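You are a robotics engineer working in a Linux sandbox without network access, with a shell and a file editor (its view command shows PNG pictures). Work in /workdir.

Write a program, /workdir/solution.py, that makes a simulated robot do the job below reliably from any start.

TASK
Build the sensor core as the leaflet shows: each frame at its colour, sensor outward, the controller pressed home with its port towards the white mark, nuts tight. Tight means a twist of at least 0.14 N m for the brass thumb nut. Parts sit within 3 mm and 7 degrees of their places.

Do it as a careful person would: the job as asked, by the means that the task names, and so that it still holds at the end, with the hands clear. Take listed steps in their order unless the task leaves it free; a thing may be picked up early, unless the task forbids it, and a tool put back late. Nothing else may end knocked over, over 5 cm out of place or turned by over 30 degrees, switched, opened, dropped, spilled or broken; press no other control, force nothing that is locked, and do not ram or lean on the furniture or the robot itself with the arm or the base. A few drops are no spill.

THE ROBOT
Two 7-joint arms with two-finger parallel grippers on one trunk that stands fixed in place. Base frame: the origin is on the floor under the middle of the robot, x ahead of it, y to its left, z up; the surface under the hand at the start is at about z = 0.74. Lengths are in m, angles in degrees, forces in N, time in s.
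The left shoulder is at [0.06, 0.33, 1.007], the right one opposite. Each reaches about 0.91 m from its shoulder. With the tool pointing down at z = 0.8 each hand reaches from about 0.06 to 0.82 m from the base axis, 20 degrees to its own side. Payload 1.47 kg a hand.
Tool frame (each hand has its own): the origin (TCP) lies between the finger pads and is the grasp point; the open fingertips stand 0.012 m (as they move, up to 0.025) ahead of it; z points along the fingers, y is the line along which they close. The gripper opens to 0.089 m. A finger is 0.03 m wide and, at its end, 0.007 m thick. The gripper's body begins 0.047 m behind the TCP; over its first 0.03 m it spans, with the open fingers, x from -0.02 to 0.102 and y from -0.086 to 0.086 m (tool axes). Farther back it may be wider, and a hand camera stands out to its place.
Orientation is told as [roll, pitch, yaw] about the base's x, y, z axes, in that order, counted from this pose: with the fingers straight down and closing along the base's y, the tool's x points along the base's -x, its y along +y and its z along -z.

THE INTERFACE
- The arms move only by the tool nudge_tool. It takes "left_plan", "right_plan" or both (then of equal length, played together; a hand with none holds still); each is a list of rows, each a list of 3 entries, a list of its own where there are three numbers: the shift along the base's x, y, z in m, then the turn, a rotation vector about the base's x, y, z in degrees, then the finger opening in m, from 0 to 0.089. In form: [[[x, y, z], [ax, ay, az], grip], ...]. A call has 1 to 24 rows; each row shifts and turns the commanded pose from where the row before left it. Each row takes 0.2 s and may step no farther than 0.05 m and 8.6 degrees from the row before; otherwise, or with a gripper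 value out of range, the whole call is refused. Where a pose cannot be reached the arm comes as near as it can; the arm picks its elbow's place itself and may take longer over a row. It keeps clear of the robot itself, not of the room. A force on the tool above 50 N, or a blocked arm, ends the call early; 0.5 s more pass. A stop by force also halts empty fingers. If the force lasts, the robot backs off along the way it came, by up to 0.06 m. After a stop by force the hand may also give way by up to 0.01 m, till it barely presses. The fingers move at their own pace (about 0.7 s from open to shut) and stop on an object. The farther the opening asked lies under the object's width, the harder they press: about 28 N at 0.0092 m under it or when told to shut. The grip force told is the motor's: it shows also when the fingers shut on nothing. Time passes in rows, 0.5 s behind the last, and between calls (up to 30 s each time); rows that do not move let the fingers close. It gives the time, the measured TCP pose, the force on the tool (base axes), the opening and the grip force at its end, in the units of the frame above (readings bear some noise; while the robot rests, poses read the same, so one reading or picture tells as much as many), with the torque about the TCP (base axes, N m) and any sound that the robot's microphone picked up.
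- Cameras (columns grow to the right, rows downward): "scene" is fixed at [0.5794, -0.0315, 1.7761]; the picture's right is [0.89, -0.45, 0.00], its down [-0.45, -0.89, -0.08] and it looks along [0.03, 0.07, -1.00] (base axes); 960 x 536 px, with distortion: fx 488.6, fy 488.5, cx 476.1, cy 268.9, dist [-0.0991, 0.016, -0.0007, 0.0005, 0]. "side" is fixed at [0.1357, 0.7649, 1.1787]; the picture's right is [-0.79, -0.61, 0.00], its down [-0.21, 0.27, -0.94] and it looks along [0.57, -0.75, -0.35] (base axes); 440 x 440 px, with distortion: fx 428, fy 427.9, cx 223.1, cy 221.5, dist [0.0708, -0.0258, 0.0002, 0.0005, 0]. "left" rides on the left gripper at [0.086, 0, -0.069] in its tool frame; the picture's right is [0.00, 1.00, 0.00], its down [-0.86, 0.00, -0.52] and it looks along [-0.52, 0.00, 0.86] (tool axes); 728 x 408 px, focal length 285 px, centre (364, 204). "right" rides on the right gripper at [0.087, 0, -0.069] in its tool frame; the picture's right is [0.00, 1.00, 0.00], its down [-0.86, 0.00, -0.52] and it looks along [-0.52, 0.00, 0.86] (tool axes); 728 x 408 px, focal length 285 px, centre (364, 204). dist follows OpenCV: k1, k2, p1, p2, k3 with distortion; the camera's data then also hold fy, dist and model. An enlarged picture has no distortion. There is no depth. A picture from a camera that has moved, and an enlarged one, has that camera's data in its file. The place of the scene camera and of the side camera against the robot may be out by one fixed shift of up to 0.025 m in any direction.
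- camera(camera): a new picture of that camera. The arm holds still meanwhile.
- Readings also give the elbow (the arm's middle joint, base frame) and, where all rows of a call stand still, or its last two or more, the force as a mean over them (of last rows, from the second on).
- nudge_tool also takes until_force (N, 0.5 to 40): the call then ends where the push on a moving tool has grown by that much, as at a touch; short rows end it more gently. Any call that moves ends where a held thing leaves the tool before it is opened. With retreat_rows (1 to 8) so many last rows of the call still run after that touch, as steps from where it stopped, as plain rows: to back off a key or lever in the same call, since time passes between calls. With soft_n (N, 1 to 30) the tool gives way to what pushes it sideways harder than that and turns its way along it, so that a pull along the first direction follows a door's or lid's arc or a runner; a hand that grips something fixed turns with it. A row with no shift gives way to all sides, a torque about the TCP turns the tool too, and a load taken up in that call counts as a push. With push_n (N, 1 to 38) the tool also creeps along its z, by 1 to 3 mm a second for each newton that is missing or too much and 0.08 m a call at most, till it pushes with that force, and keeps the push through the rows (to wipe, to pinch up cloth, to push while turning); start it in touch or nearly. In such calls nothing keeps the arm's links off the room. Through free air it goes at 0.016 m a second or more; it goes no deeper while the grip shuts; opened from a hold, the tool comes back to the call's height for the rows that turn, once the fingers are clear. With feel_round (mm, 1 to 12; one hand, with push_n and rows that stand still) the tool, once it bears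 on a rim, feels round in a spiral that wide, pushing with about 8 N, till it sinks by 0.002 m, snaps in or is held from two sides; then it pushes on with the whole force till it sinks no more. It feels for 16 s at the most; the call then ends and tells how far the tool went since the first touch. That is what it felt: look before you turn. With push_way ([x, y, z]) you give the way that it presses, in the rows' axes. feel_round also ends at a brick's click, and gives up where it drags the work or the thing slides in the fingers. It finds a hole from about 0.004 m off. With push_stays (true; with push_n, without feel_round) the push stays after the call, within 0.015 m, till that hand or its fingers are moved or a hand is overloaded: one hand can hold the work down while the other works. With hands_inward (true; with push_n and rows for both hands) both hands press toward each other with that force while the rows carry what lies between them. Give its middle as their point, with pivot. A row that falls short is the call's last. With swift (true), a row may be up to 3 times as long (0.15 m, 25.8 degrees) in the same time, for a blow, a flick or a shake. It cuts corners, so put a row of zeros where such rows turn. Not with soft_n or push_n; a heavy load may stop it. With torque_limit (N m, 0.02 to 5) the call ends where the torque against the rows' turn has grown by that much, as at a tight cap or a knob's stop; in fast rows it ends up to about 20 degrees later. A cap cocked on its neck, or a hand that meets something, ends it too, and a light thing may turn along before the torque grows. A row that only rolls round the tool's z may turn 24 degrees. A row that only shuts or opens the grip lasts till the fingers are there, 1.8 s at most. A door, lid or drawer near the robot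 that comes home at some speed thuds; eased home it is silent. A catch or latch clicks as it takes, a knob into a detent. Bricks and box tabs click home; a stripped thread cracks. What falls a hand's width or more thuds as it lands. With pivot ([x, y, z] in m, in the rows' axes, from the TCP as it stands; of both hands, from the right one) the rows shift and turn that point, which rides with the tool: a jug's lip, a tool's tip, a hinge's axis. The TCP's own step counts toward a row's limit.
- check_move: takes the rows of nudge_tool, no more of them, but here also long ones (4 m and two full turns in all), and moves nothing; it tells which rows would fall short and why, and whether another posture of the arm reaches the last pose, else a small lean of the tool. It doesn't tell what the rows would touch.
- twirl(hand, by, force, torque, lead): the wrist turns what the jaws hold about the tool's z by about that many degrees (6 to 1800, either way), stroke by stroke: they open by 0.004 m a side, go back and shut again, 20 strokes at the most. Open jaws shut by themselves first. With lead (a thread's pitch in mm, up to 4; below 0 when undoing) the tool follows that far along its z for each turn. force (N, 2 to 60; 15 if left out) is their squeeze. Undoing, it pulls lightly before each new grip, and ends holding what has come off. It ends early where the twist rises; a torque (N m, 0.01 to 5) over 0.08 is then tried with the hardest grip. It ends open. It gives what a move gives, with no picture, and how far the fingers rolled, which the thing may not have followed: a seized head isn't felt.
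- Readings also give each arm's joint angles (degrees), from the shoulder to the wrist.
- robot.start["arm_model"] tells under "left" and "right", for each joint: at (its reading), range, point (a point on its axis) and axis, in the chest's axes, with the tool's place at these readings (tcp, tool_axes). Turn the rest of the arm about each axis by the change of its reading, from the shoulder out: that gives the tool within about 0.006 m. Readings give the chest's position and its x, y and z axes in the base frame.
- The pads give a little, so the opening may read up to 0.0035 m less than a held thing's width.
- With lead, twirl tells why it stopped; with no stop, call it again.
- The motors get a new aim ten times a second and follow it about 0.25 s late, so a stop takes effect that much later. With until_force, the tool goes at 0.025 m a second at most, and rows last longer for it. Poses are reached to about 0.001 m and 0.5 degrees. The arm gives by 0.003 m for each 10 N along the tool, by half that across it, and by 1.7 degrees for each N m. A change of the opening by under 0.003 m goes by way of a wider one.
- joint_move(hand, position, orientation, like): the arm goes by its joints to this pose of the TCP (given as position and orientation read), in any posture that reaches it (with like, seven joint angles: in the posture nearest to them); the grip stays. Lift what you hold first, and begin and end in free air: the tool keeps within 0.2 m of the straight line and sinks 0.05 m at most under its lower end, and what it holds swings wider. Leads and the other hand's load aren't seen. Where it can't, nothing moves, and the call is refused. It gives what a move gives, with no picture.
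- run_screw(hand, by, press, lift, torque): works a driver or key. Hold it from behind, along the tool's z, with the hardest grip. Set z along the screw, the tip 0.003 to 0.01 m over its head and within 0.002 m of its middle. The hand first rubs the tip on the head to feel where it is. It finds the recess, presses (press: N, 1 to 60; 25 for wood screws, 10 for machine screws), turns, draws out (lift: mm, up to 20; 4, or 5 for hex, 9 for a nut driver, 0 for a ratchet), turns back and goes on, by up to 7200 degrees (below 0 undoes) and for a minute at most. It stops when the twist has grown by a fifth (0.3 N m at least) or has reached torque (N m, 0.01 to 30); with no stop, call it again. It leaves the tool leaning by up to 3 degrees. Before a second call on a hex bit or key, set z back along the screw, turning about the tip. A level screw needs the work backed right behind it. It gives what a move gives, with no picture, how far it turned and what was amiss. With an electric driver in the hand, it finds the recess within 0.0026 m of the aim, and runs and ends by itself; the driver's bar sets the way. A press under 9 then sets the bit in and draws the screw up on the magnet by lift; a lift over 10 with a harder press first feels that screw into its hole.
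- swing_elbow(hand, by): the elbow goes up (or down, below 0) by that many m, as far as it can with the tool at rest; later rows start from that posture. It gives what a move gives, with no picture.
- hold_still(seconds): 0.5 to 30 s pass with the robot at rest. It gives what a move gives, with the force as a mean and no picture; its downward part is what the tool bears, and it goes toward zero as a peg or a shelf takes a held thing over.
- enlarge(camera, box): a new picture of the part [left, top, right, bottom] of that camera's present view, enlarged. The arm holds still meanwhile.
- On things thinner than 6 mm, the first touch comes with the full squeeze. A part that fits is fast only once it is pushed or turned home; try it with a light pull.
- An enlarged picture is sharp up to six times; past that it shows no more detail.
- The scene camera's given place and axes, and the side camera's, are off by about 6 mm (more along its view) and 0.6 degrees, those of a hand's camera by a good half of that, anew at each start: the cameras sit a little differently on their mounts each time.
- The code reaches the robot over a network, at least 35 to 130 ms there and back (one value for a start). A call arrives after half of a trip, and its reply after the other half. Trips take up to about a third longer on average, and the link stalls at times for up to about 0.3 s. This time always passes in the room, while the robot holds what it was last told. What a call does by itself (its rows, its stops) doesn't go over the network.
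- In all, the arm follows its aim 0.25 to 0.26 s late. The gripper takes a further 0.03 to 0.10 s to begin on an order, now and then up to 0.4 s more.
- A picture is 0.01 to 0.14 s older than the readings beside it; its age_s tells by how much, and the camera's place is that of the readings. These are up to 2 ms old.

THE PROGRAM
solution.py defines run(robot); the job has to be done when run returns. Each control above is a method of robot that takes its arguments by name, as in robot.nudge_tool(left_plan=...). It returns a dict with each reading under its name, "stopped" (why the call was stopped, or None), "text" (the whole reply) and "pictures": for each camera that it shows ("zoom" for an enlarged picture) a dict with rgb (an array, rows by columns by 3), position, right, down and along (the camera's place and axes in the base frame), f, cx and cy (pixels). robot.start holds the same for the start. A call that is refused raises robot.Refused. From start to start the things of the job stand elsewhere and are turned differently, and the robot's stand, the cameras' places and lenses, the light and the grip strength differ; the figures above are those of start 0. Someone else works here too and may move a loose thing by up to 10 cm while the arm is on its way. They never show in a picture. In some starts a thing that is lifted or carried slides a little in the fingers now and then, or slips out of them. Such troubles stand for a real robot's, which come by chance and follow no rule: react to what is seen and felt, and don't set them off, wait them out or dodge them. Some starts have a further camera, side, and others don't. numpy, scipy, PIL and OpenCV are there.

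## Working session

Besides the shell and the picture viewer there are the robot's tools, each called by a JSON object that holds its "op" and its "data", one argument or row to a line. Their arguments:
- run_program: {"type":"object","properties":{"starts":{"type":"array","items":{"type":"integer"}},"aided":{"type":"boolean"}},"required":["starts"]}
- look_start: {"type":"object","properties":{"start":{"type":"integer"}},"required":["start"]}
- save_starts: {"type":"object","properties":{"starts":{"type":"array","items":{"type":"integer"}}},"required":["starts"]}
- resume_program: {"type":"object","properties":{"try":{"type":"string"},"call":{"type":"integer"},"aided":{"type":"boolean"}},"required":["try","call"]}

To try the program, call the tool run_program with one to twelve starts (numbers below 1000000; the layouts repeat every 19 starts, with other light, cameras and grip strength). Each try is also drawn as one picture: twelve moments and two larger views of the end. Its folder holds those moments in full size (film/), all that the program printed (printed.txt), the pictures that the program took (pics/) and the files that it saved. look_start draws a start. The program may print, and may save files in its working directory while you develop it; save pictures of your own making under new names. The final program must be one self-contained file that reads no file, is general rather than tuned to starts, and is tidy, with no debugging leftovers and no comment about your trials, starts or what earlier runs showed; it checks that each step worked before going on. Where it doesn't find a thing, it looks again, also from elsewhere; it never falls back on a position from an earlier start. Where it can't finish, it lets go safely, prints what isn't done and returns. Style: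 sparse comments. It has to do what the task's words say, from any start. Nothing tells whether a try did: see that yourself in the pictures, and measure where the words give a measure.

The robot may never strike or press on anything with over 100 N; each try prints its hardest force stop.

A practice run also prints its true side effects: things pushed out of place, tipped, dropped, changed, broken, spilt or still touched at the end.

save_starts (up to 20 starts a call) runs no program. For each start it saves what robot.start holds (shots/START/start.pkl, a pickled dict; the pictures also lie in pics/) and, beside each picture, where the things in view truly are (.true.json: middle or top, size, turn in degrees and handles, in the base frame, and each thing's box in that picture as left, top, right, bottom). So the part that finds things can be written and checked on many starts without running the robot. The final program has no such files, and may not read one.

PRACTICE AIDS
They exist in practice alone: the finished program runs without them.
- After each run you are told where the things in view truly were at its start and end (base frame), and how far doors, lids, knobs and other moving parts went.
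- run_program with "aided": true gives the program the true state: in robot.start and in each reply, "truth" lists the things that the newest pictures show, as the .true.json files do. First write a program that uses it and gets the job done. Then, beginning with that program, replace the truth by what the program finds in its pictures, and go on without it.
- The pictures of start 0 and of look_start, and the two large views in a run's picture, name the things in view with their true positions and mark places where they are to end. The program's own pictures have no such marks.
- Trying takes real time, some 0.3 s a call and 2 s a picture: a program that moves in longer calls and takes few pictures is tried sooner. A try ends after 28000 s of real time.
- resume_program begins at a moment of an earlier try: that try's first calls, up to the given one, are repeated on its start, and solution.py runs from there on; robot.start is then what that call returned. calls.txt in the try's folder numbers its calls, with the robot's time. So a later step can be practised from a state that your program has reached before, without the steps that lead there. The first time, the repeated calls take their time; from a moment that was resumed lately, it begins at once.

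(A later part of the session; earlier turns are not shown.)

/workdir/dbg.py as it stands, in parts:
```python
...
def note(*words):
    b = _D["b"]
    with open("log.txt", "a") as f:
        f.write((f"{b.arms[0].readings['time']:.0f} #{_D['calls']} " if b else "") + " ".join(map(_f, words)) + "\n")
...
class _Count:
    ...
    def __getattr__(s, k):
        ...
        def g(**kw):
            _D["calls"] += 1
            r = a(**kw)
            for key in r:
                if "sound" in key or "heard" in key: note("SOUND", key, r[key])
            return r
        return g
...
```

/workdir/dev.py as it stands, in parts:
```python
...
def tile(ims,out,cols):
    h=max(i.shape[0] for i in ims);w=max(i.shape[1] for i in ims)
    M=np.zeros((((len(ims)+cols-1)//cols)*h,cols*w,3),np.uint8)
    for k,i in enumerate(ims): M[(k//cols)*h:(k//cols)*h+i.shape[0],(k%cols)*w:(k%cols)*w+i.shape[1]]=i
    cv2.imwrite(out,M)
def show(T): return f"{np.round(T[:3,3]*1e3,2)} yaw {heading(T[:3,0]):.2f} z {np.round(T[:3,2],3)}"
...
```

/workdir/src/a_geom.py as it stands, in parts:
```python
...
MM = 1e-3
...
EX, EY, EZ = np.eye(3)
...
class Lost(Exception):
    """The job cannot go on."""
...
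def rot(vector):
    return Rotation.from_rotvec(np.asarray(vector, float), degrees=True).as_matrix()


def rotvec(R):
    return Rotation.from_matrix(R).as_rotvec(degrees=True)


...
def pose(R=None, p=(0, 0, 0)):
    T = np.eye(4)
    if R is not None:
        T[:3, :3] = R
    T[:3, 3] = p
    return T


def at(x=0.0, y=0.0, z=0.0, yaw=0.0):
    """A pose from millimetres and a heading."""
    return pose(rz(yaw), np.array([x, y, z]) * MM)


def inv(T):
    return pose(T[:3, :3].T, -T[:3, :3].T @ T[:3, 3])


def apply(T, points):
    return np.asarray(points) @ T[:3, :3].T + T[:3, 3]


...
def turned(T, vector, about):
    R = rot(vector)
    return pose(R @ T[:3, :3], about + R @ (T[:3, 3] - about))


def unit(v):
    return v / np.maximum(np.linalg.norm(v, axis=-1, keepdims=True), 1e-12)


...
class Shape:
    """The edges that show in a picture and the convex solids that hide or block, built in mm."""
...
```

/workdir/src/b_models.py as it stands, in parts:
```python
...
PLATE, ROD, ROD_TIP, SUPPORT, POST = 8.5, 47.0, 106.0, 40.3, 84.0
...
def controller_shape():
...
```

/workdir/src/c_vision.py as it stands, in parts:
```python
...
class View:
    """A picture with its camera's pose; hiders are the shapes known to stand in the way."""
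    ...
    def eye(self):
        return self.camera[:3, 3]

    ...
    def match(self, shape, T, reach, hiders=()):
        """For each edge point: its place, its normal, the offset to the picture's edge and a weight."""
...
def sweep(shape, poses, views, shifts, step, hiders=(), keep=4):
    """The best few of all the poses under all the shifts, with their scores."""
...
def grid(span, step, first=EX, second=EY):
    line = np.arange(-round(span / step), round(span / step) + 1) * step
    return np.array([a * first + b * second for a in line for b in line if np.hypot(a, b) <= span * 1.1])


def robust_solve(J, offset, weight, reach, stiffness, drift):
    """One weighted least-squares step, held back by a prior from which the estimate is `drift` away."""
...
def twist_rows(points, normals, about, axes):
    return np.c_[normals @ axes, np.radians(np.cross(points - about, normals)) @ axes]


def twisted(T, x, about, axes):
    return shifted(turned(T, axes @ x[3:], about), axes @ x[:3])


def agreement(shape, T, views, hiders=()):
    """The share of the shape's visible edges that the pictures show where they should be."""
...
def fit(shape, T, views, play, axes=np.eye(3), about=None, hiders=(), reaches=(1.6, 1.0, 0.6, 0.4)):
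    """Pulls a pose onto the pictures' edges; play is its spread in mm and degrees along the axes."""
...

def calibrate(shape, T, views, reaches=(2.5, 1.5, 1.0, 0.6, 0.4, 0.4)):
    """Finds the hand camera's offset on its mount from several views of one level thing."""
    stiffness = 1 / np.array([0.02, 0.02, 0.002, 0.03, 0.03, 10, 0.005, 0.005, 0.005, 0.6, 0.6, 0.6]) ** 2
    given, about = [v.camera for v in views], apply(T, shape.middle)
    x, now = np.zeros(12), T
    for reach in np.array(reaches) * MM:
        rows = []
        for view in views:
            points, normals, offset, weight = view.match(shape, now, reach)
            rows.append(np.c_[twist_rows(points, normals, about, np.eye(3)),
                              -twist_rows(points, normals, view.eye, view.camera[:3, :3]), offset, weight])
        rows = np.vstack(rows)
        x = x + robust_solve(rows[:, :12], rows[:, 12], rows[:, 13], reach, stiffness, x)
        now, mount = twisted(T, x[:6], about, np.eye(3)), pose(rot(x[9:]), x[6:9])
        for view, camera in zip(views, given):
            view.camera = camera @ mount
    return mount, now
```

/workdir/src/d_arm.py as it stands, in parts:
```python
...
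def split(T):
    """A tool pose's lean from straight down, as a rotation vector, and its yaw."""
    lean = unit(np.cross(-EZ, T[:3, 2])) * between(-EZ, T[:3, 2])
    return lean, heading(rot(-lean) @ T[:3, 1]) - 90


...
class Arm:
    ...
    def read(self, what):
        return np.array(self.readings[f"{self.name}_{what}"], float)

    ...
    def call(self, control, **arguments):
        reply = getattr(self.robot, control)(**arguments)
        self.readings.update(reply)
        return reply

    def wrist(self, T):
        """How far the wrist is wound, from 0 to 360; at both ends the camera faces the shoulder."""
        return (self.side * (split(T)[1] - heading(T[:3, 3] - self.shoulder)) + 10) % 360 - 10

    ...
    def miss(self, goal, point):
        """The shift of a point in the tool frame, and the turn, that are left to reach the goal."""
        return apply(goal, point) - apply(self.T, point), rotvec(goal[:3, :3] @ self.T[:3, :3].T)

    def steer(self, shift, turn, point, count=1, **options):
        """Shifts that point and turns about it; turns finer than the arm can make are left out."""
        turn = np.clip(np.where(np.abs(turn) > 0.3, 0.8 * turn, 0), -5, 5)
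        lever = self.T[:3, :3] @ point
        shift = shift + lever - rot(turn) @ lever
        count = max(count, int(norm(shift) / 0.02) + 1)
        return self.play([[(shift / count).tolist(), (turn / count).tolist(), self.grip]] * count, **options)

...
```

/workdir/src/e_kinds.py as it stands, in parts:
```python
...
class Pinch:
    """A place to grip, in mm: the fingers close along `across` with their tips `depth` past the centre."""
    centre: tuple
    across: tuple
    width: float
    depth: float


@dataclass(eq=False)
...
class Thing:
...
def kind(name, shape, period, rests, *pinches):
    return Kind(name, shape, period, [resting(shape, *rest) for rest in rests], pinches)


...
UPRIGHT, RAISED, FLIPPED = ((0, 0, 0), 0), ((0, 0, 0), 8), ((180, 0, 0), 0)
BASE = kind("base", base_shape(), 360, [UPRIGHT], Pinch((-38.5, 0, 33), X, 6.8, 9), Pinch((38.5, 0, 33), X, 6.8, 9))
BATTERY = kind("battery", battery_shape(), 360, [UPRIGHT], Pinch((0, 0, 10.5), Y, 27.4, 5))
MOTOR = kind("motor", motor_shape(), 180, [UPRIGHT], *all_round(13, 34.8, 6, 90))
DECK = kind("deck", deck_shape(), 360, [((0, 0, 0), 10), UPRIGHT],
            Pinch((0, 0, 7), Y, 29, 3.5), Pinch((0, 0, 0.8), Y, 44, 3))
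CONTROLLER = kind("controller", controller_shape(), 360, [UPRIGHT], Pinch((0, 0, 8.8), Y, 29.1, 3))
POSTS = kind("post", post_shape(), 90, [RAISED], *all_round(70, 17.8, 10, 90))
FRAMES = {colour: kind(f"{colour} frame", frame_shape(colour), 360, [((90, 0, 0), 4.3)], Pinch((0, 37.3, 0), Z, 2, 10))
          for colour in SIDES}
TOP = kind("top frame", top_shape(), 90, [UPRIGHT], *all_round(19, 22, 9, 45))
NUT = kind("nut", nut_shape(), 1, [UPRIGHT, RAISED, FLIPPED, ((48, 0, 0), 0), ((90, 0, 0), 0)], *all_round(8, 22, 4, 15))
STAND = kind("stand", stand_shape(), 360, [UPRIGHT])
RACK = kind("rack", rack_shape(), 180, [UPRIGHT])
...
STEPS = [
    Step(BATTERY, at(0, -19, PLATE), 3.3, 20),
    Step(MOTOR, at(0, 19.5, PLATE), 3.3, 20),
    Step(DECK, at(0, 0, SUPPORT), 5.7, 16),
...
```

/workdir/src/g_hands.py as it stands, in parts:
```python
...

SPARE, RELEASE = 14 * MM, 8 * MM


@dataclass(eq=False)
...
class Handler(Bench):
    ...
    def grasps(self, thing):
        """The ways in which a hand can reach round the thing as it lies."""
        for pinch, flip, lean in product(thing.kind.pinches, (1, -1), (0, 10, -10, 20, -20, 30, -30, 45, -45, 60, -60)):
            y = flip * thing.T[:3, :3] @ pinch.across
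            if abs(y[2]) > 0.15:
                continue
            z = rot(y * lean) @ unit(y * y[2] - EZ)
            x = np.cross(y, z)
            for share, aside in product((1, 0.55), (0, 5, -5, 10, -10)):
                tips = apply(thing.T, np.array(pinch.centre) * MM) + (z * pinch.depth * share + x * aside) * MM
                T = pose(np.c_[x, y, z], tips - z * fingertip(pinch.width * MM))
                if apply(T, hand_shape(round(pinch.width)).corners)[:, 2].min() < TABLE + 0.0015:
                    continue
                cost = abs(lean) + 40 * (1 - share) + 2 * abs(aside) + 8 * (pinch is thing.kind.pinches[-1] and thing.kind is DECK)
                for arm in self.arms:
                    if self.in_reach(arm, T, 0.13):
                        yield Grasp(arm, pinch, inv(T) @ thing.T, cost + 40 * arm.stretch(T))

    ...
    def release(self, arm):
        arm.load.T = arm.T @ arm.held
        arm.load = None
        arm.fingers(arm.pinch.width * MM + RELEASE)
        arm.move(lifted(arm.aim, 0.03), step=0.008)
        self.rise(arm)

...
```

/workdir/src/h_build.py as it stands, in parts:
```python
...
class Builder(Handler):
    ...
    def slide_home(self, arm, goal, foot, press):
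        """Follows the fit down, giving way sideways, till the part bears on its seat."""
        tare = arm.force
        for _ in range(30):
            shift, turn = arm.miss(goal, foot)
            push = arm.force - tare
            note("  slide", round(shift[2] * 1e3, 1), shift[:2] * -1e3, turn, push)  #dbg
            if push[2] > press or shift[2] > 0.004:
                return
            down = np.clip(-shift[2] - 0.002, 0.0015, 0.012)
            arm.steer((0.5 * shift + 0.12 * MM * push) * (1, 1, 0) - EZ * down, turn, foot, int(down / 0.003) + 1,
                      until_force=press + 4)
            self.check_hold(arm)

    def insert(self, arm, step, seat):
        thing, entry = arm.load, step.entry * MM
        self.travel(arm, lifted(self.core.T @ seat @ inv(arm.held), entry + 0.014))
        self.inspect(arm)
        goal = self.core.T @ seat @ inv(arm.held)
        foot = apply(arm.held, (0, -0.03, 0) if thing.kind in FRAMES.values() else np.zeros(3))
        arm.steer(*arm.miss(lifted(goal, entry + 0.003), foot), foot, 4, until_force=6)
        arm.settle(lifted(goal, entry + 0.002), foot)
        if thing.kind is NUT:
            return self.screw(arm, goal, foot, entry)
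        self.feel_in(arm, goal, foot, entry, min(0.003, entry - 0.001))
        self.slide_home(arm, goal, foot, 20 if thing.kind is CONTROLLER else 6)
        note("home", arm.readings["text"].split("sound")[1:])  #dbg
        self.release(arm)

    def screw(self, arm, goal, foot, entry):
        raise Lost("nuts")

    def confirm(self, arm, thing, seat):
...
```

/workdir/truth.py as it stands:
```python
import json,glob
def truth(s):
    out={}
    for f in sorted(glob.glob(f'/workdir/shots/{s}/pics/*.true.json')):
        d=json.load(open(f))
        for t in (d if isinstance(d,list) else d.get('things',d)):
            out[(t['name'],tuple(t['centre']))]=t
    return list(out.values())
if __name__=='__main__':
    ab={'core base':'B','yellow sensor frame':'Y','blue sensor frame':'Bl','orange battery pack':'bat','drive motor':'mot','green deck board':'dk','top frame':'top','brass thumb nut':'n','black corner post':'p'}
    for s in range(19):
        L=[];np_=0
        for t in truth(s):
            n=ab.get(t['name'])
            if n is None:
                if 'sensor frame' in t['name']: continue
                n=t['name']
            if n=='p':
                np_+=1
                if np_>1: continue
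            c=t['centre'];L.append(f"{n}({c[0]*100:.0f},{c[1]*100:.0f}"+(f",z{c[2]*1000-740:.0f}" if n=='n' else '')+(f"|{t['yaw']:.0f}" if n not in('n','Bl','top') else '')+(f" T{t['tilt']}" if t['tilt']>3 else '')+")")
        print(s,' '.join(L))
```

View /workdir/v/a.jpg

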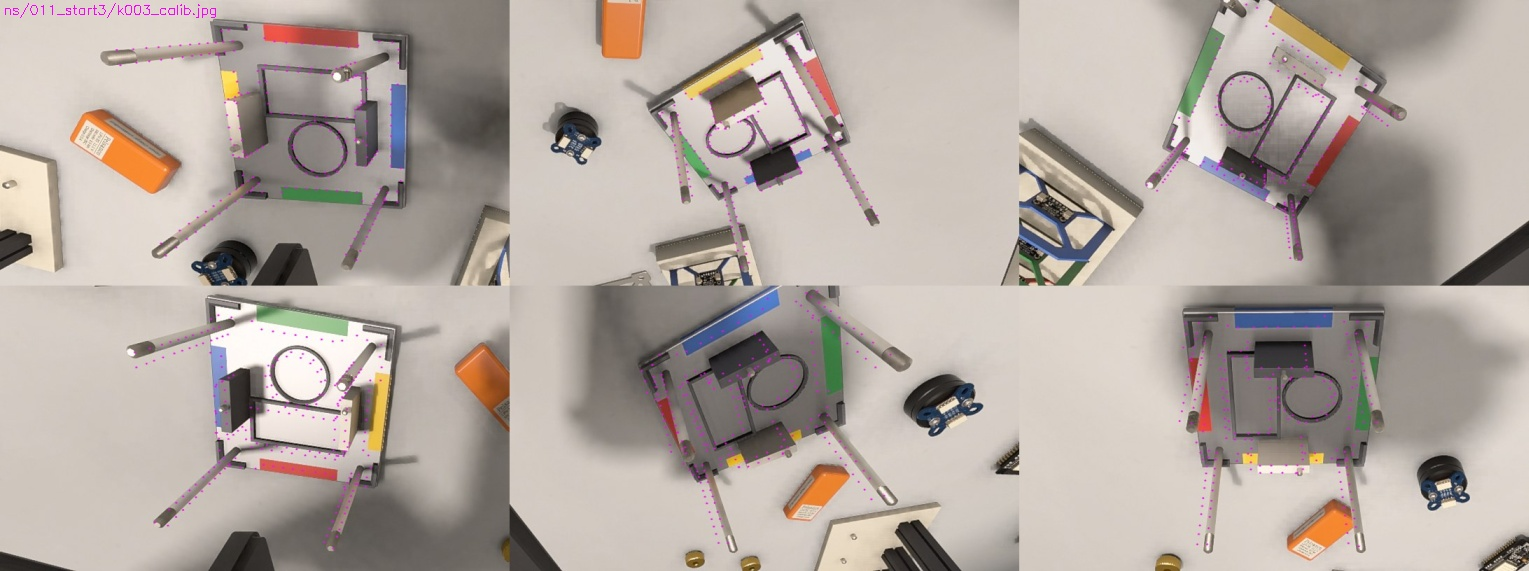

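```bash
cd /workdir && python3 - <<'E'
import re
p='src/c_vision.py'; s=open(p).read()
old=s[s.index('def calibrate('):]
new='''def sighting(shape, T, view):
    """Matches for a level thing that one picture shows up to 25 mm from where it was expected."""
    middle = apply(T, shape.middle)
    poses = [turned(T, EZ * angle, middle) for angle in (-3, 0, 3)]
    found = sweep(shape, poses, [view], grid(0.025, 0.002), 0.002, keep=3)
    _, there = max((fit(shape, P, [view], (5, 5, 5, 1, 1, 5)) for _, P in found), key=lambda f: f[0])
    points = np.repeat(apply(T, shape.corners), 2, 0)
    normals = unit(np.cross(points - view.eye, np.tile(view.camera[:3, :2].T, (len(shape.corners), 1))))
    offset = ((apply(there @ inv(T), points) - points) * normals).sum(1)
    return points, normals, offset, np.ones(len(offset))


def calibrate(shape, T, views):
    """Finds the hand camera's offset on its mount from several views of one level thing."""
    stiffness = 1 / np.array([0.02, 0.02, 0.002, 0.03, 0.03, 10, 0.005, 0.005, 0.005, 0.6, 0.6, 0.6]) ** 2
    given, about = [v.camera for v in views], apply(T, shape.middle)
    x, now = np.zeros(12), T
    for reach in np.array([6, 2.5, 1.5, 1.0, 0.6, 0.4, 0.4]) * MM:
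        rows = []
        for view in views:
            points, normals, offset, weight = sighting(shape, T, view) if now is T else view.match(shape, now, reach)
            rows.append(np.c_[twist_rows(points, normals, about, np.eye(3)),
                              -twist_rows(points, normals, view.eye, view.camera[:3, :3]), offset, weight])
        rows = np.vstack(rows)
        x = x + robust_solve(rows[:, :12], rows[:, 12], rows[:, 13], reach, stiffness, x)
        now, mount = twisted(T, x[:6], about, np.eye(3)), pose(rot(x[9:]), x[6:9])
        for view, camera in zip(views, given):
            view.camera = camera @ mount
    return mount, now
'''
open(p,'w').write(s.replace(old,new))
E
cat >> dev.py <<'E'
def load(path):
    """views, things, world of a snap"""
    d=pickle.load(open(path,'rb'));views=[]
    for v in d['views']:
        hid=[]
        for solids,T in v['hiders']:
            s=Shape();s.solids=solids;hid.append((s,T))
        views.append(View(dict(rgb=cv2.imdecode(v['jpg'],1),f=v['f'],cx=v['cx'],cy=v['cy']),v['camera'],hid))
    K={k.name:k for k in [BASE,BATTERY,MOTOR,DECK,CONTROLLER,POSTS,TOP,NUT,STAND,RACK,*FRAMES.values()]}
    return views,[Thing(K[n],T) for n,T in d['things']],[Thing(K[n],T,0.6,m,s) for n,T,s,m in d['world']]
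E
cat > t6.py <<'E'
from dev import *
for f in ['011_start3/k003','011_start3/k004','011_start3/k005','011_start7/k003','011_start7/k006']:
    views,(th,),_=load(f'runs/{f}_calib.pkl');t=time.time()
    m,T=calibrate(BASE.shape,th.T,views)
    print(f,m[:3,3]*1e3,rotvec(m[:3,:3]),show(T),np.round([agreement(BASE.shape,T,[v]) for v in views],2),time.time()-t)
E
python3 t6.py
```

```text
011_start3/k003 [-2.184 -0.361  3.558] [ 0.025  0.113 -0.859] [422.69 124.01 739.  ] yaw -78.84 z [0. 0. 1.] [0.86 0.83 0.86 0.86 0.82 0.8 ] 2.802887439727783
011_start3/k004 [ 0.668  5.659 -2.003] [ 0.16  -0.517  0.104] [422.59 123.9  738.84] yaw -78.79 z [ 0. -0.  1.] [0.85 0.79 0.88 0.86 0.84 0.78] 2.16828989982605
011_start3/k005 [-1.452  4.469  1.737] [ 0.492 -0.099 -0.274] [422.67 124.01 739.75] yaw -78.92 z [ 0. -0.  1.] [0.85 0.78 0.85 0.78 0.83 0.78] 2.3685410022735596
011_start7/k003 [ 0.02  -0.008  0.027] [ 0.002 -0.003 -0.003] [685.45  14.46 738.76] yaw -106.21 z [0. 0. 1.] [0.86 0.81 0.82 0.83 0.81 0.78] 2.4228062629699707
011_start7/k006 [ 0.03  -0.035  0.031] [-0.002 -0.004 -0.009] [570.95   0.8  739.6 ] yaw -106.28 z [0.002 0.002 1.   ] [0.84 0.76 0.82 0.81 0.81 0.78] 2.1810548305511475
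```

```bash
cd /workdir && python3 - <<'E'
p='src/e_kinds.py'; s=open(p).read()
s=s.replace('''    width: float
    depth: float
''','''    width: float
    depth: float
    cost: float = 0
''')
s=s.replace('Pinch((0, 0, 10.5), Y, 27.4, 5))','Pinch((0, 0, 10.5), Y, 27.4, 5), Pinch((0, 0, 10.5), X, 62.4, 5, 20))')
s=s.replace('''            Pinch((0, 0, 7), Y, 29, 3.5), Pinch((0, 0, 0.8), Y, 44, 3))''','''            Pinch((0, 0, 7), Y, 29, 3.5), Pinch((0, 0, 0.8), Y, 44, 3, 8),
            Pinch((0, 12.75, 7), X, 40, 2.5, 15), Pinch((0, -12.75, 7), X, 40, 2.5, 15))''')
s=s.replace('''CONTROLLER = kind("controller", controller_shape(), 360, [UPRIGHT], Pinch((0, 0, 8.8), Y, 29.1, 3))''','''CONTROLLER = kind("controller", controller_shape(), 360, [UPRIGHT],
                  Pinch((0, 0, 8.8), Y, 29.1, 3), Pinch((0.2, 0, 9.5), X, 52.2, 3.5, 20))''')
s=s.replace("at(0, -19, PLATE), 3.3","at(0, -19, PLATE - 1), 4.3").replace("at(0, 19.5, PLATE), 3.3","at(0, 19.5, PLATE - 1), 4.3")
open(p,'w').write(s)
p='src/g_hands.py'; s=open(p).read()
s=s.replace("(0, 10, -10, 20, -20, 30, -30, 45, -45, 60, -60)):","LEANS):")
s=s.replace("SPARE, RELEASE = 14 * MM, 8 * MM\n","SPARE, RELEASE = 14 * MM, 8 * MM\nLEANS = (0, 7, -7, 14, -14, 21, -21, 28, -28, 36, -36, 45, -45, 60, -60)\n")
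s=s.replace(" + 8 * (pinch is thing.kind.pinches[-1] and thing.kind is DECK)"," + pinch.cost")
s=s.replace("product((1, 0.55), (0, 5, -5, 10, -10))","product((1, 0.55, 0), (0, 5, -5, 10, -10))")
open(p,'w').write(s)
p='src/h_build.py'; s=open(p).read()
s=s.replace('''        raise Lost("nuts")
''','''        tare = arm.force
        for _ in range(14):
            shift, turn = arm.miss(goal, foot)
            push = arm.force - tare
            note("  nut", round((entry + shift[2]) * 1e3, 1), shift[:2] * -1e3, turn, push)  #dbg
            if push[2] > 4:
                break
            arm.steer(0.8 * shift * (1, 1, 0) - EZ * 0.001, turn, foot)
        for _ in range(5):
            reply = arm.call("twirl", hand=arm.name, by=900, lead=1, torque=0.22)
            shift, turn = arm.miss(goal, foot)
            note("twirl", shift * 1e3, turn, arm.wrist(arm.T), reply["stopped"], reply["text"])  #dbg
            if reply["stopped"]:
                break
        arm.aim = arm.T
        self.release(arm)
''')
s=s.replace('''        note("home", arm.readings["text"].split("sound")[1:])  #dbg\n''','')
open(p,'w').write(s)
p='dbg.py'; s=open(p).read()
s=s.replace('''            for key in r:
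                if "sound" in key or "heard" in key: note("SOUND", key, r[key])
''','''            for line in r.get("text", "").split("\\n"):
                if any(w in line for w in ("sound", "heard", "click", "thud", "microphone", "crack", "slid", "left the")): note("SOUND", line, [k for k in r if not k.startswith(("left", "right"))])
''')
open(p,'w').write(s)
E
grep -n "" runs/011_start7/calls.txt | sed -n 110,118p | cut -c1-220; ./mk
```

```text
110:110 199.4 s nudge_tool
111:111 200.2 s nudge_tool
112:112 201.0 s nudge_tool
113:113 201.8 s nudge_tool
114:114 202.5 s nudge_tool
115:115 203.3 s nudge_tool
116:116 204.1 s nudge_tool
117:117 205.9 s nudge_tool
118:118 207.4 s nudge_tool
```

{"op": "run_program", "data": {
  "starts": [3,5,7,9]
}}

```text
start 3: the program ran to its end; ended at 115 s after 66 calls; force stops 0; side effects: none; picture: runs/012_start3/film.png
truly, at the start (base frame, m): core base middle [0.423, 0.124, 0.793], turned -79.0 degrees; yellow sensor frame middle [0.512, 0.404, 0.786], turned -2.0 degrees; red sensor frame middle [0.51, 0.36, 0.786], turned -2.0 degrees; green sensor frame middle [0.508, 0.316, 0.786], turned -2.0 degrees; blue sensor frame middle [0.507, 0.272, 0.786], turned -2.0 degrees; black corner post middle [0.581, -0.089, 0.79], turned -93.0 degrees; black corner post middle [0.578, -0.137, 0.79], turned -93.0 degrees; black corner post middle [0.576, -0.185, 0.79], turned -93.0 degrees; black corner post middle [0.574, -0.233, 0.79], turned -93.0 degrees; orange battery pack middle [0.481, -0.004, 0.748], turned -117.0 degrees; drive motor middle [0.557, 0.072, 0.753], turned -57.0 degrees; green deck board middle [0.732, -0.13, 0.755], turned -86.0 degrees; top frame middle [0.64, 0.347,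 0.755], turned -91.0 degrees; brass thumb nut middle [0.421, -0.112, 0.746], turned -81.0 degrees; brass thumb nut middle [0.357, -0.077, 0.746], turned 173.0 degrees; brass thumb nut middle [0.416, -0.329, 0.746], turned -73.0 degrees
truly, at the end (base frame, m): core base middle [0.423, 0.124, 0.793], turned -79.0 degrees; yellow sensor frame middle [0.512, 0.404, 0.786], turned -2.0 degrees; red sensor frame middle [0.51, 0.36, 0.786], turned -2.0 degrees; green sensor frame middle [0.508, 0.316, 0.786], turned -2.0 degrees; blue sensor frame middle [0.507, 0.272, 0.786], turned -2.0 degrees; black corner post middle [0.581, -0.089, 0.79], turned -93.0 degrees; black corner post middle [0.578, -0.137, 0.79], turned -93.0 degrees; black corner post middle [0.576, -0.185, 0.79], turned -93.0 degrees; black corner post middle [0.574, -0.233, 0.79], turned -93.0 degrees; orange battery pack middle [0.481, -0.004, 0.748], turned -117.0 degrees; drive motor middle [0.557, 0.072, 0.753], turned -57.0 degrees; green deck board middle [0.732, -0.13, 0.755], turned -86.0 degrees; top frame middle [0.64, 0.347, 0.755], turned -91.0 degrees; brass thumb nut middle [0.421, -0.112, 0.746], turned -81.0 degrees; brass thumb nut middle [0.357, -0.077, 0.746], turned 173.0 degrees; brass thumb nut middle [0.416, -0.329, 0.746], turned -73.0 degrees
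Not done: the right hand did not get there

start 5: the program ran to its end; ended at 138 s after 77 calls; force stops 0; side effects: none; picture: runs/012_start5/film.png
truly, at the start (base frame, m): core base middle [0.408, 0.136, 0.793], turned 65.0 degrees; yellow sensor frame middle [0.451, 0.419, 0.786], turned 21.0 degrees; red sensor frame middle [0.466, 0.378, 0.786], turned 21.0 degrees; green sensor frame middle [0.482, 0.337, 0.786], turned 21.0 degrees; blue sensor frame middle [0.497, 0.296, 0.786], turned 21.0 degrees; black corner post middle [0.527, -0.068, 0.79], turned -96.0 degrees; black corner post middle [0.522, -0.116, 0.79], turned -96.0 degrees; black corner post middle [0.517, -0.164, 0.79], turned -96.0 degrees; black corner post middle [0.511, -0.211, 0.79], turned -96.0 degrees; orange battery pack middle [0.698, -0.026, 0.748], turned 131.0 degrees; drive motor middle [0.737, 0.21, 0.753], turned 159.0 degrees; green deck board middle [0.681, -0.143, 0.755], turned -115.0 degrees; top frame middle [0.669, 0.361, 0.755], turned 7.0 degrees; brass thumb nut middle [0.707, 0.149, 0.746], turned -18.0 degrees; brass thumb nut middle [0.539, 0.002, 0.746], turned -46.0 degrees; brass thumb nut middle [0.462, -0.084, 0.754], turned -53.0 degrees
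truly, at the end (base frame, m): core base middle [0.408, 0.136, 0.793], turned 65.0 degrees; yellow sensor frame middle [0.451, 0.419, 0.786], turned 21.0 degrees; red sensor frame middle [0.466, 0.378, 0.786], turned 21.0 degrees; green sensor frame middle [0.482, 0.337, 0.786], turned 21.0 degrees; blue sensor frame middle [0.497, 0.296, 0.786], turned 21.0 degrees; black corner post middle [0.527, -0.068, 0.79], turned -96.0 degrees; black corner post middle [0.522, -0.116, 0.79], turned -96.0 degrees; black corner post middle [0.517, -0.164, 0.79], turned -96.0 degrees; black corner post middle [0.511, -0.211, 0.79], turned -96.0 degrees; orange battery pack middle [0.694, -0.026, 0.748], turned 128.0 degrees; drive motor middle [0.737, 0.21, 0.753], turned 159.0 degrees; green deck board middle [0.681, -0.143, 0.755], turned -115.0 degrees; top frame middle [0.669, 0.361, 0.755], turned 7.0 degrees; brass thumb nut middle [0.707, 0.149, 0.746], turned -18.0 degrees; brass thumb nut middle [0.539, 0.002, 0.746], turned -46.0 degrees; brass thumb nut middle [0.462, -0.084, 0.754], turned -53.0 degrees
Not done: the battery slipped out of the fingers

start 7: the program ran to its end; ended at 551 s after 352 calls; force stops 0; side effects: co controller is still touched; picture: runs/012_start7/film.png
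truly, at the start (base frame, m): core base middle [0.686, 0.015, 0.793], turned -106.0 degrees; yellow sensor frame middle [0.554, 0.268, 0.786], turned 2.0 degrees; red sensor frame middle [0.555, 0.224, 0.786], turned 2.0 degrees; green sensor frame middle [0.556, 0.18, 0.786], turned 2.0 degrees; blue sensor frame middle [0.558, 0.136, 0.786], turned 2.0 degrees; black corner post middle [0.661, -0.203, 0.79], turned -90.0 degrees; black corner post middle [0.661, -0.251, 0.79], turned -90.0 degrees; black corner post middle [0.661, -0.299, 0.79], turned -90.0 degrees; black corner post middle [0.661, -0.347, 0.79], turned -90.0 degrees; orange battery pack middle [0.596, -0.46, 0.748], turned -93.0 degrees; drive motor middle [0.757, -0.17, 0.753], turned 83.0 degrees; green deck board middle [0.817, -0.283, 0.755], turned -68.0 degrees; top frame middle [0.735, 0.246, 0.755], turned -115.0 degrees; brass thumb nut middle [0.565, -0.114, 0.746], turned 7.0 degrees; brass thumb nut middle [0.479, -0.125, 0.746], turned 173.0 degrees; brass thumb nut middle [0.589, -0.258, 0.754], turned -109.0 degrees
truly, at the end (base frame, m): core base middle [0.569, 0.002, 0.793], turned -106.0 degrees; yellow sensor frame middle [0.554, 0.268, 0.786], turned 2.0 degrees; red sensor frame middle [0.555, 0.224, 0.786], turned 2.0 degrees; green sensor frame middle [0.556, 0.18, 0.786], turned 2.0 degrees; blue sensor frame middle [0.558, 0.136, 0.786], turned 2.0 degrees; black corner post middle [0.661, -0.203, 0.79], turned -90.0 degrees; black corner post middle [0.661, -0.251, 0.79], turned -90.0 degrees; black corner post middle [0.661, -0.299, 0.79], turned -90.0 degrees; black corner post middle [0.661, -0.347, 0.79], turned -90.0 degrees; orange battery pack middle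 [0.551, 0.008, 0.756], turned -106.0 degrees; drive motor middle [0.588, -0.004, 0.761], turned 74.0 degrees; green deck board middle [0.569, 0.002, 0.785], turned -106.0 degrees; top frame middle [0.735, 0.246, 0.755], turned -115.0 degrees; brass thumb nut middle [0.565, -0.114, 0.746], turned 7.0 degrees; brass thumb nut middle [0.479, -0.125, 0.746], turned 173.0 degrees; brass thumb nut middle [0.589, -0.258, 0.754], turned -109.0 degrees
Not done: the controller does not go in

start 9: the program ran to its end; ended at 7 s after 2 calls; force stops 0; side effects: none; picture: runs/012_start9/film.png
truly, at the start (base frame, m): core base middle [0.568, 0.082, 0.793], turned 17.0 degrees; yellow sensor frame middle [0.595, 0.348, 0.786], turned -16.0 degrees; red sensor frame middle [0.583, 0.306, 0.786], turned -16.0 degrees; green sensor frame middle [0.57, 0.264, 0.786], turned -16.0 degrees; blue sensor frame middle [0.558, 0.222, 0.786], turned -16.0 degrees; black corner post middle [0.629, -0.147, 0.79], turned -87.0 degrees; black corner post middle [0.632, -0.195, 0.79], turned -87.0 degrees; black corner post middle [0.635, -0.243, 0.79], turned -87.0 degrees; black corner post middle [0.638, -0.291, 0.79], turned -87.0 degrees; orange battery pack middle [0.767, 0.164, 0.748], turned -41.0 degrees; drive motor middle [0.578, 0.471, 0.753], turned 88.0 degrees; green deck board middle [0.716, -0.146, 0.755], turned -86.0 degrees; top frame middle [0.743, 0.345, 0.755], turned 14.0 degrees; brass thumb nut middle [0.683, -0.011, 0.746], turned -148.0 degrees; brass thumb nut middle [0.589, -0.128, 0.754], turned 121.0 degrees; brass thumb nut middle [0.394, -0.136, 0.746], turned 176.0 degrees
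truly, at the end (base frame, m): core base middle [0.568, 0.082, 0.793], turned 17.0 degrees; yellow sensor frame middle [0.595, 0.348, 0.786], turned -16.0 degrees; red sensor frame middle [0.583, 0.306, 0.786], turned -16.0 degrees; green sensor frame middle [0.57, 0.264, 0.786], turned -16.0 degrees; blue sensor frame middle [0.558, 0.222, 0.786], turned -16.0 degrees; black corner post middle [0.629, -0.147, 0.79], turned -87.0 degrees; black corner post middle [0.632, -0.195, 0.79], turned -87.0 degrees; black corner post middle [0.635, -0.243, 0.79], turned -87.0 degrees; black corner post middle [0.638, -0.291, 0.79], turned -87.0 degrees; orange battery pack middle [0.767, 0.164, 0.748], turned -41.0 degrees; drive motor middle [0.578, 0.471, 0.753], turned 88.0 degrees; green deck board middle [0.716, -0.146, 0.755], turned -86.0 degrees; top frame middle [0.743, 0.345, 0.755], turned 14.0 degrees; brass thumb nut middle [0.683, -0.011, 0.746], turned -148.0 degrees; brass thumb nut middle [0.589, -0.128, 0.754], turned 121.0 degrees; brass thumb nut middle [0.394, -0.136, 0.746], turned 176.0 degrees
Not done: the right hand did not get there
```

```bash
cd /workdir && tail -n 5 runs/012_start3/log.txt; echo; tail -n 12 runs/012_start5/log.txt; echo; cat runs/012_start9/log.txt; echo; sed -n '/step deck/,$p' runs/012_start7/log.txt | cut -c1-200 | head -90
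```

```text
111 #65 located <battery (481.3,-4.4,739.0|-116.8 t2.2) s0.80> from [<battery (480.7,-4.0,740.0|-116.5) s0.79>] was <battery (481.4,-5.5,740.0|-116.4) s0.84>
111 #65   snap k007_close
111 #65 grasp left 35 w27.4 (480.4,-3.7,769.4|-116.8 t178.0) 609
115 #66 stop right stopped in row 10 (right hand): the arm was blocked (forearm on something outside); the commanded pose is now the measured one [0.00 0.10 -0.80]
115 #66 short [-60.8 -104.9 28.1] [1.1 -0.16 -2.7] [41.6 -34.4 -17.5 142.1 -11.3 71.9 -42.0] 110 0.302

92 #58   snap k005_calib
92 #58 ==== step battery
104 #62   snap k006_wide
114 #66 located <battery (697.8,-26.5,740.7|130.3 t0.6) s0.72> from [<battery (697.8,-26.3,740.0|130.4) s0.69>] was <battery (703.0,-27.0,740.0|132.3) s0.81>
114 #66   snap k007_close
114 #66 grasp right 68 w27.4 (696.1,-24.6,771.1|130.3 t173.0) 276
125 #71 before pick <battery (697.6,-26.1,740.7|131.1) s0.77> [-0.07 0.31 -0.00]
125 #71   snap k008_pick
133 #74 at grasp [-0.00 0.00 0.00] [-0.22 -0.06 -0.03] [0.60 0.30 -0.80]
134 #75 gripped 27.9 [0.00 0.80 0.30]
135 #77 SOUND heard: thud [stopped text time chest position chest axes heard pictures]
138 #77 lifted 0 [-0.70 0.10 -0.10]

7 #2 stop right stopped in row 3 (right hand): the arm was blocked (forearm on something outside); the commanded pose is now the measured one [0.10 0.80 -0.10]
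7 #2 short [-127.8 -152.0 -43.5] [0.25 0.01 -98.4] [73.8 -24.9 -41.0 118.6 -16.4 81.0 -130.2] 110 0.302

312 #192 ==== step deck
324 #196   snap k017_wide
334 #200 located <deck (817.3,-282.6,749.7|-68.4 t0.2) s0.88> from [<deck (816.8,-282.6,750.0|-68.3) s0.84>] was <deck (817.0,-282.8,750.0|-68.2) s0.86>
334 #200   snap k018_close
334 #200 grasp right 103 w40 (800.6,-289.3,777.6|21.6 t166.0) 144
342 #204 before pick <deck (816.8,-283.4,749.7|-68.5) s0.93> [-0.55 -0.73 0.01]
342 #204   snap k019_pick
350 #208 at grasp [-0.00 0.00 -0.00] [0.09 0.04 -0.06] [0.30 -0.50 -0.90]
352 #209 gripped 40.2 [-0.10 0.40 -0.40]
355 #211 lifted 40.2 [0.10 0.00 -0.90]
371 #219 core <base (569.2,1.6,740.1|-106.1 t0.4) s0.83> [0.32 -0.07 -0.00]
371 #219 in hand 0.72 [0.13 0.20 0.17] [0.61 0.43 0.41]
371 #219   snap k020_held
374 #221   feel -2 [-0.18 -0.35] [-0.01 -0.16 0.13] [0.00 0.00 0.00]
375 #222   feel 0.2 [-0.19 1.00] [0.08 -0.19 0.15] [-0.50 -0.10 0.50]
376 #223   feel 1.1 [-0.18 -0.15] [-0.01 -0.16 0.13] [0.00 -1.3 1.7]
376 #224   feel 2.3 [-0.08 -0.35] [-0.01 -0.16 0.13] [-0.50 0.50 0.60]
377 #225   feel 3.6 [-0.08 -0.35] [-0.01 -0.16 0.13] [0.60 -0.40 0.50]
377 #225   slide -2.1 [-0.08 -0.35] [-0.01 -0.16 0.13] [0.00 0.00 0.00]
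378 #226   slide -1 [-0.08 -0.35] [-0.01 -0.16 0.13] [-1.5 -0.10 0.80]
379 #227   slide -0.3 [-0.03 -0.16] [0.01 -0.07 0.13] [-1.8 0.00 1.6]
380 #228   slide -0 [-0.03 0.04] [-0.08 -0.04 0.30] [-3.2 -0.60 5.1]
380 #229   slide 0.1 [-0.02 0.09] [-0.17 -0.01 0.28] [-2.0 -1.3 5.3]
381 #230   slide 0.6 [0.11 -0.30] [-0.36 0.04 0.23] [-4.2 -3.0 7.6]
387 #237 core <base (569.1,1.6,740.1|-106.2 t0.3) s0.84> [-0.01 -0.01 -0.01]
387 #237 confirm <deck (569.7,1.9,780.3|-106.1 t0.7) s0.88> [-0.20 0.46 -0.08] [0.66 0.53 0.02]
387 #237   snap k021_confirm
387 #237 ==== step controller
401 #242   snap k022_wide
412 #246 located <controller (825.2,-59.8,740.4|-175.7 t0.2) s0.80> from [<controller (825.8,-60.0,740.0|-175.7) s0.75>] was <controller (825.4,-60.1,740.0|-175.3) s0.75>
412 #246   snap k023_close
412 #246 grasp right 182 w29.1 (819.3,-60.3,771.0|4.3 t152.0) 22
420 #250 before pick <controller (824.9,-60.2,740.4|-175.5) s0.83> [-0.24 -0.33 0.00]
420 #250   snap k024_pick
428 #254 at grasp [-0.00 -0.00 -0.00] [-0.02 0.20 0.32] [-0.60 -1.2 0.10]
430 #255 gripped 29 [0.10 0.40 0.60]
433 #257 lifted 29 [0.80 -1.00 -0.70]
448 #261 stop right stopped in row 12 (right hand): the force on the tool changed by as much as was asked; the commanded pose now lies on the row's line, as far along as the tool got [-0.30 0.60 -0.30
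448 #261 laid [0.00 -0.00 -0.00] [-0.06 0.06 -0.11] [-0.30 0.60 -0.30]
462 #268   snap k025_wide
467 #271 located <controller (439.3,60.9,740.0|135.6 t0.8) s0.75> from [<controller (439.1,60.4,740.9|135.1 t1.8) s0.71>] was <controller (439.7,60.5,740.9|135.8 t1.8) s0.80>
467 #271   snap k026_close
467 #271 grasp left 50 w29.1 (439.3,60.8,770.8|-44.4 t180.0) 721
473 #275 before pick <controller (439.3,60.6,740.0|135.4) s0.90> [0.03 -0.27 0.01]
473 #275   snap k027_pick
481 #279 at grasp [0.00 0.00 -0.00] [0.07 -0.07 -0.08] [0.10 0.70 -0.40]
482 #280 gripped 29.7 [0.20 -0.50 -0.50]
486 #282 lifted 29.7 [-0.20 -0.30 0.60]
502 #290 core <base (569.2,1.8,740.1|-106.1 t0.3) s0.81> [0.05 0.17 -0.03]
502 #290 in hand 0.61 [0.56 -0.11 -0.66] [-0.25 -0.22 0.25]
502 #290   snap k028_held
505 #292   feel -1.7 [0.60 0.50] [0.24 0.18 0.19] [0.00 0.00 0.00]
506 #293   feel -1.3 [-0.30 0.57] [0.30 0.38 0.19] [1.00 -1.6 0.40]
506 #294   feel -1 [-0.27 -0.14] [0.31 0.06 0.19] [2.5 -0.60 -0.10]
507 #295   feel 0.2 [0.06 -1.5] [-0.25 -0.09 0.29] [-1.5 0.10 2.6]
508 #296   feel 0.2 [-0.02 -1.5] [-0.03 -0.05 0.39] [-1.00 -2.9 2.3]
509 #297   feel 0.5 [0.14 -0.89] [0.21 0.09 -0.01] [-0.40 -3.7 3.9]
509 #298   feel 0.7 [-0.41 -0.00] [0.24 0.18 -0.01] [0.90 -2.7 3.1]
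510 #299   feel 0.7 [-0.36 -0.09] [0.21 0.09 -0.01] [-1.1 -2.5 4.2]
511 #300   feel 0.7 [-0.36 -0.09] [0.21 0.09 -0.01] [-0.20 -2.1 3.2]
512 #301   feel 0.9 [0.41 -0.42] [0.09 0.02 -0.11] [-1.3 -0.10 5.2]
512 #302   feel 0.8 [0.04 0.01] [0.21 0.09 -0.01] [1.5 -2.6 2.0]
513 #303   feel 0.8 [0.14 0.01] [0.21 0.09 -0.01] [-0.60 -2.6 4.1]
514 #304   feel 0.8 [0.11 0.08] [0.09 0.02 -0.01] [0.30 -0.10 5.1]
515 #305   feel 0.8 [0.11 0.08] [0.09 0.02 -0.01] [-1.9 -1.3 4.2]
516 #306   feel 0.8 [0.11 0.08] [0.09 0.02 -0.01] [-1.3 -0.60 5.9]
516 #307   feel 0.8 [0.17 0.01] [0.02 0.14 -0.11] [1.3 -0.80 4.7]
517 #308   feel 0.8 [0.11 0.08] [0.09 0.02 -0.11] [-1.1 -1.2 5.2]
518 #309   feel 0.8 [0.17 0.01] [0.02 0.14 -0.11] [0.70 0.50 4.4]
519 #310   feel 0.9 [0.22 0.03] [-0.01 0.05 -0.11] [-1.4 0.60 4.1]
519 #311   feel 0.9 [0.21 0.05] [0.14 0.21 -0.11] [1.9 -1.9 3.6]
520 #312   feel 0.9 [0.07 0.01] [0.02 0.14 -0.11] [1.2 -0.10 3.8]
521 #313   feel 0.9 [0.07 0.01] [0.02 0.14 -0.11] [0.80 -0.40 4.4]
522 #314   feel 0.9 [-0.18 0.00] [0.05 0.24 -0.11] [2.1 -1.2 3.2]
522 #315   feel 0.9 [-0.08 -0.87] [-0.01 0.05 -0.11] [-0.50 0.10 4.9]
523 #316   feel 0.9 [-0.09 -0.92] [0.09 0.02 -0.11] [-1.00 -0.80 4.7]
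524 #317   feel 0.9 [-0.14 -0.84] [0.12 0.12 -0.11] [2.1 -1.4 4.4]
525 #318   feel 1 [-0.06 -0.89] [0.21 0.09 -0.01] [-1.1 -1.8 4.0]
526 #319   feel 1 [-0.06 -0.79] [0.21 0.09 -0.01] [-0.60 -1.9 4.4]
526 #320   feel 1 [-0.06 -0.79] [0.21 0.09 -0.01] [-0.90 -2.1 4.7]
527 #321   feel 1.1 [0.03 0.16] [0.31 0.06 -0.01] [-0.10 -3.1 3.7]
528 #322   feel 1.1 [0.02 0.23] [-0.01 0.05 0.09] [0.90 -1.8 3.1]
529 #323   feel 1.1 [-0.01 0.19] [-0.13 -0.02 0.09] [1.1 -1.7 3.5]
530 #324   feel 1.1 [0.04 0.28] [-0.10 0.07 0.09] [2.2 -3.0 2.5]
530 #325   feel 1.1 [-0.02 0.31] [0.02 0.14 0.19] [3.5 -4.9 1.8]
531 #326   feel 1.2 [0.01 0.28] [0.09 0.02 0.19] [0.50 -2.9 6.6]
532 #327   feel 1.3 [-0.01 0.27] [-0.08 0.17 0.09] [3.1 -2.3 4.3]
532 #328   feel 1.3 [0.02 0.23] [-0.01 0.05 0.09] [0.30 -2.1 4.0]
533 #329   feel 1.3 [0.04 0.28] [-0.10 0.07 0.09] [2.2 -3.0 3.2]
534 #330   feel 1.3 [0.05 0.26] [-0.25 -0.09 0.09] [-1.6 -0.90 4.4]
```

```bash
cd /workdir && ls runs/012_start9/film runs/012_start3/film; python3 - <<'E'
import cv2
a=cv2.imread('runs/012_start9/film.png');print(a.shape)
b=cv2.imread('runs/012_start3/film.png')
h=a.shape[0]
import numpy as np
cv2.imwrite('v/a.jpg',cv2.resize(np.vstack([a[int(h*.55):],b[int(h*.55):]]),None,fx=.8,fy=.8,interpolation=cv2.INTER_AREA))
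E
sed -n '/step deck/,$p' runs/012_start7/log.txt | cut -c1-200 | tail -n 12
```

```text
runs/012_start3/film:
00_0s.png
01_8s.png
02_31s.png
03_36s.png
04_43s.png
05_61s.png
06_67s.png
07_79s.png
08_86s.png
09_91s.png
10_110s.png
11_115s.png

runs/012_start9/film:
00_0s.png
01_0s.png
02_0s.png
03_7s.png
04_7s.png
05_7s.png
06_7s.png
07_7s.png
08_7s.png
09_7s.png
10_7s.png
11_7s.png
(1000, 1280, 3)
542 #340   feel 1.9 [-0.08 -0.44] [-0.06 -0.15 0.19] [0.20 -0.70 3.2]
542 #341   feel 1.6 [0.36 -0.38] [0.01 -0.27 0.19] [-2.6 -1.1 5.4]
543 #342   feel 1.8 [-0.24 0.19] [0.06 -0.08 0.19] [1.3 -2.2 3.6]
544 #343   feel 1.8 [-0.28 0.06] [-0.06 -0.15 0.19] [-0.10 -1.1 3.9]
545 #344   feel 1.8 [-0.22 0.14] [-0.03 -0.05 0.19] [0.50 -2.3 4.4]
546 #345   feel 1.8 [-0.28 0.13] [-0.01 0.05 0.09] [2.2 0.10 5.3]
546 #346   feel 1.8 [-0.13 -0.03] [-0.09 -0.24 0.09] [-1.8 1.2 6.0]
547 #347   feel 1.8 [-0.28 0.16] [-0.06 -0.15 0.19] [0.70 -2.0 2.2]
548 #348   feel 1.8 [-0.34 0.09] [0.06 -0.08 0.19] [0.80 -1.2 3.5]
549 #349   feel 1.9 [-0.28 0.06] [-0.06 -0.15 0.19] [0.90 -0.30 3.5]
549 #350   feel 1.8 [-0.24 0.02] [0.01 -0.27 0.19] [-1.1 -0.40 3.7]
550 #351   feel 1.9 [-0.24 0.09] [0.06 -0.08 0.19] [-0.90 -1.8 4.0]
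```

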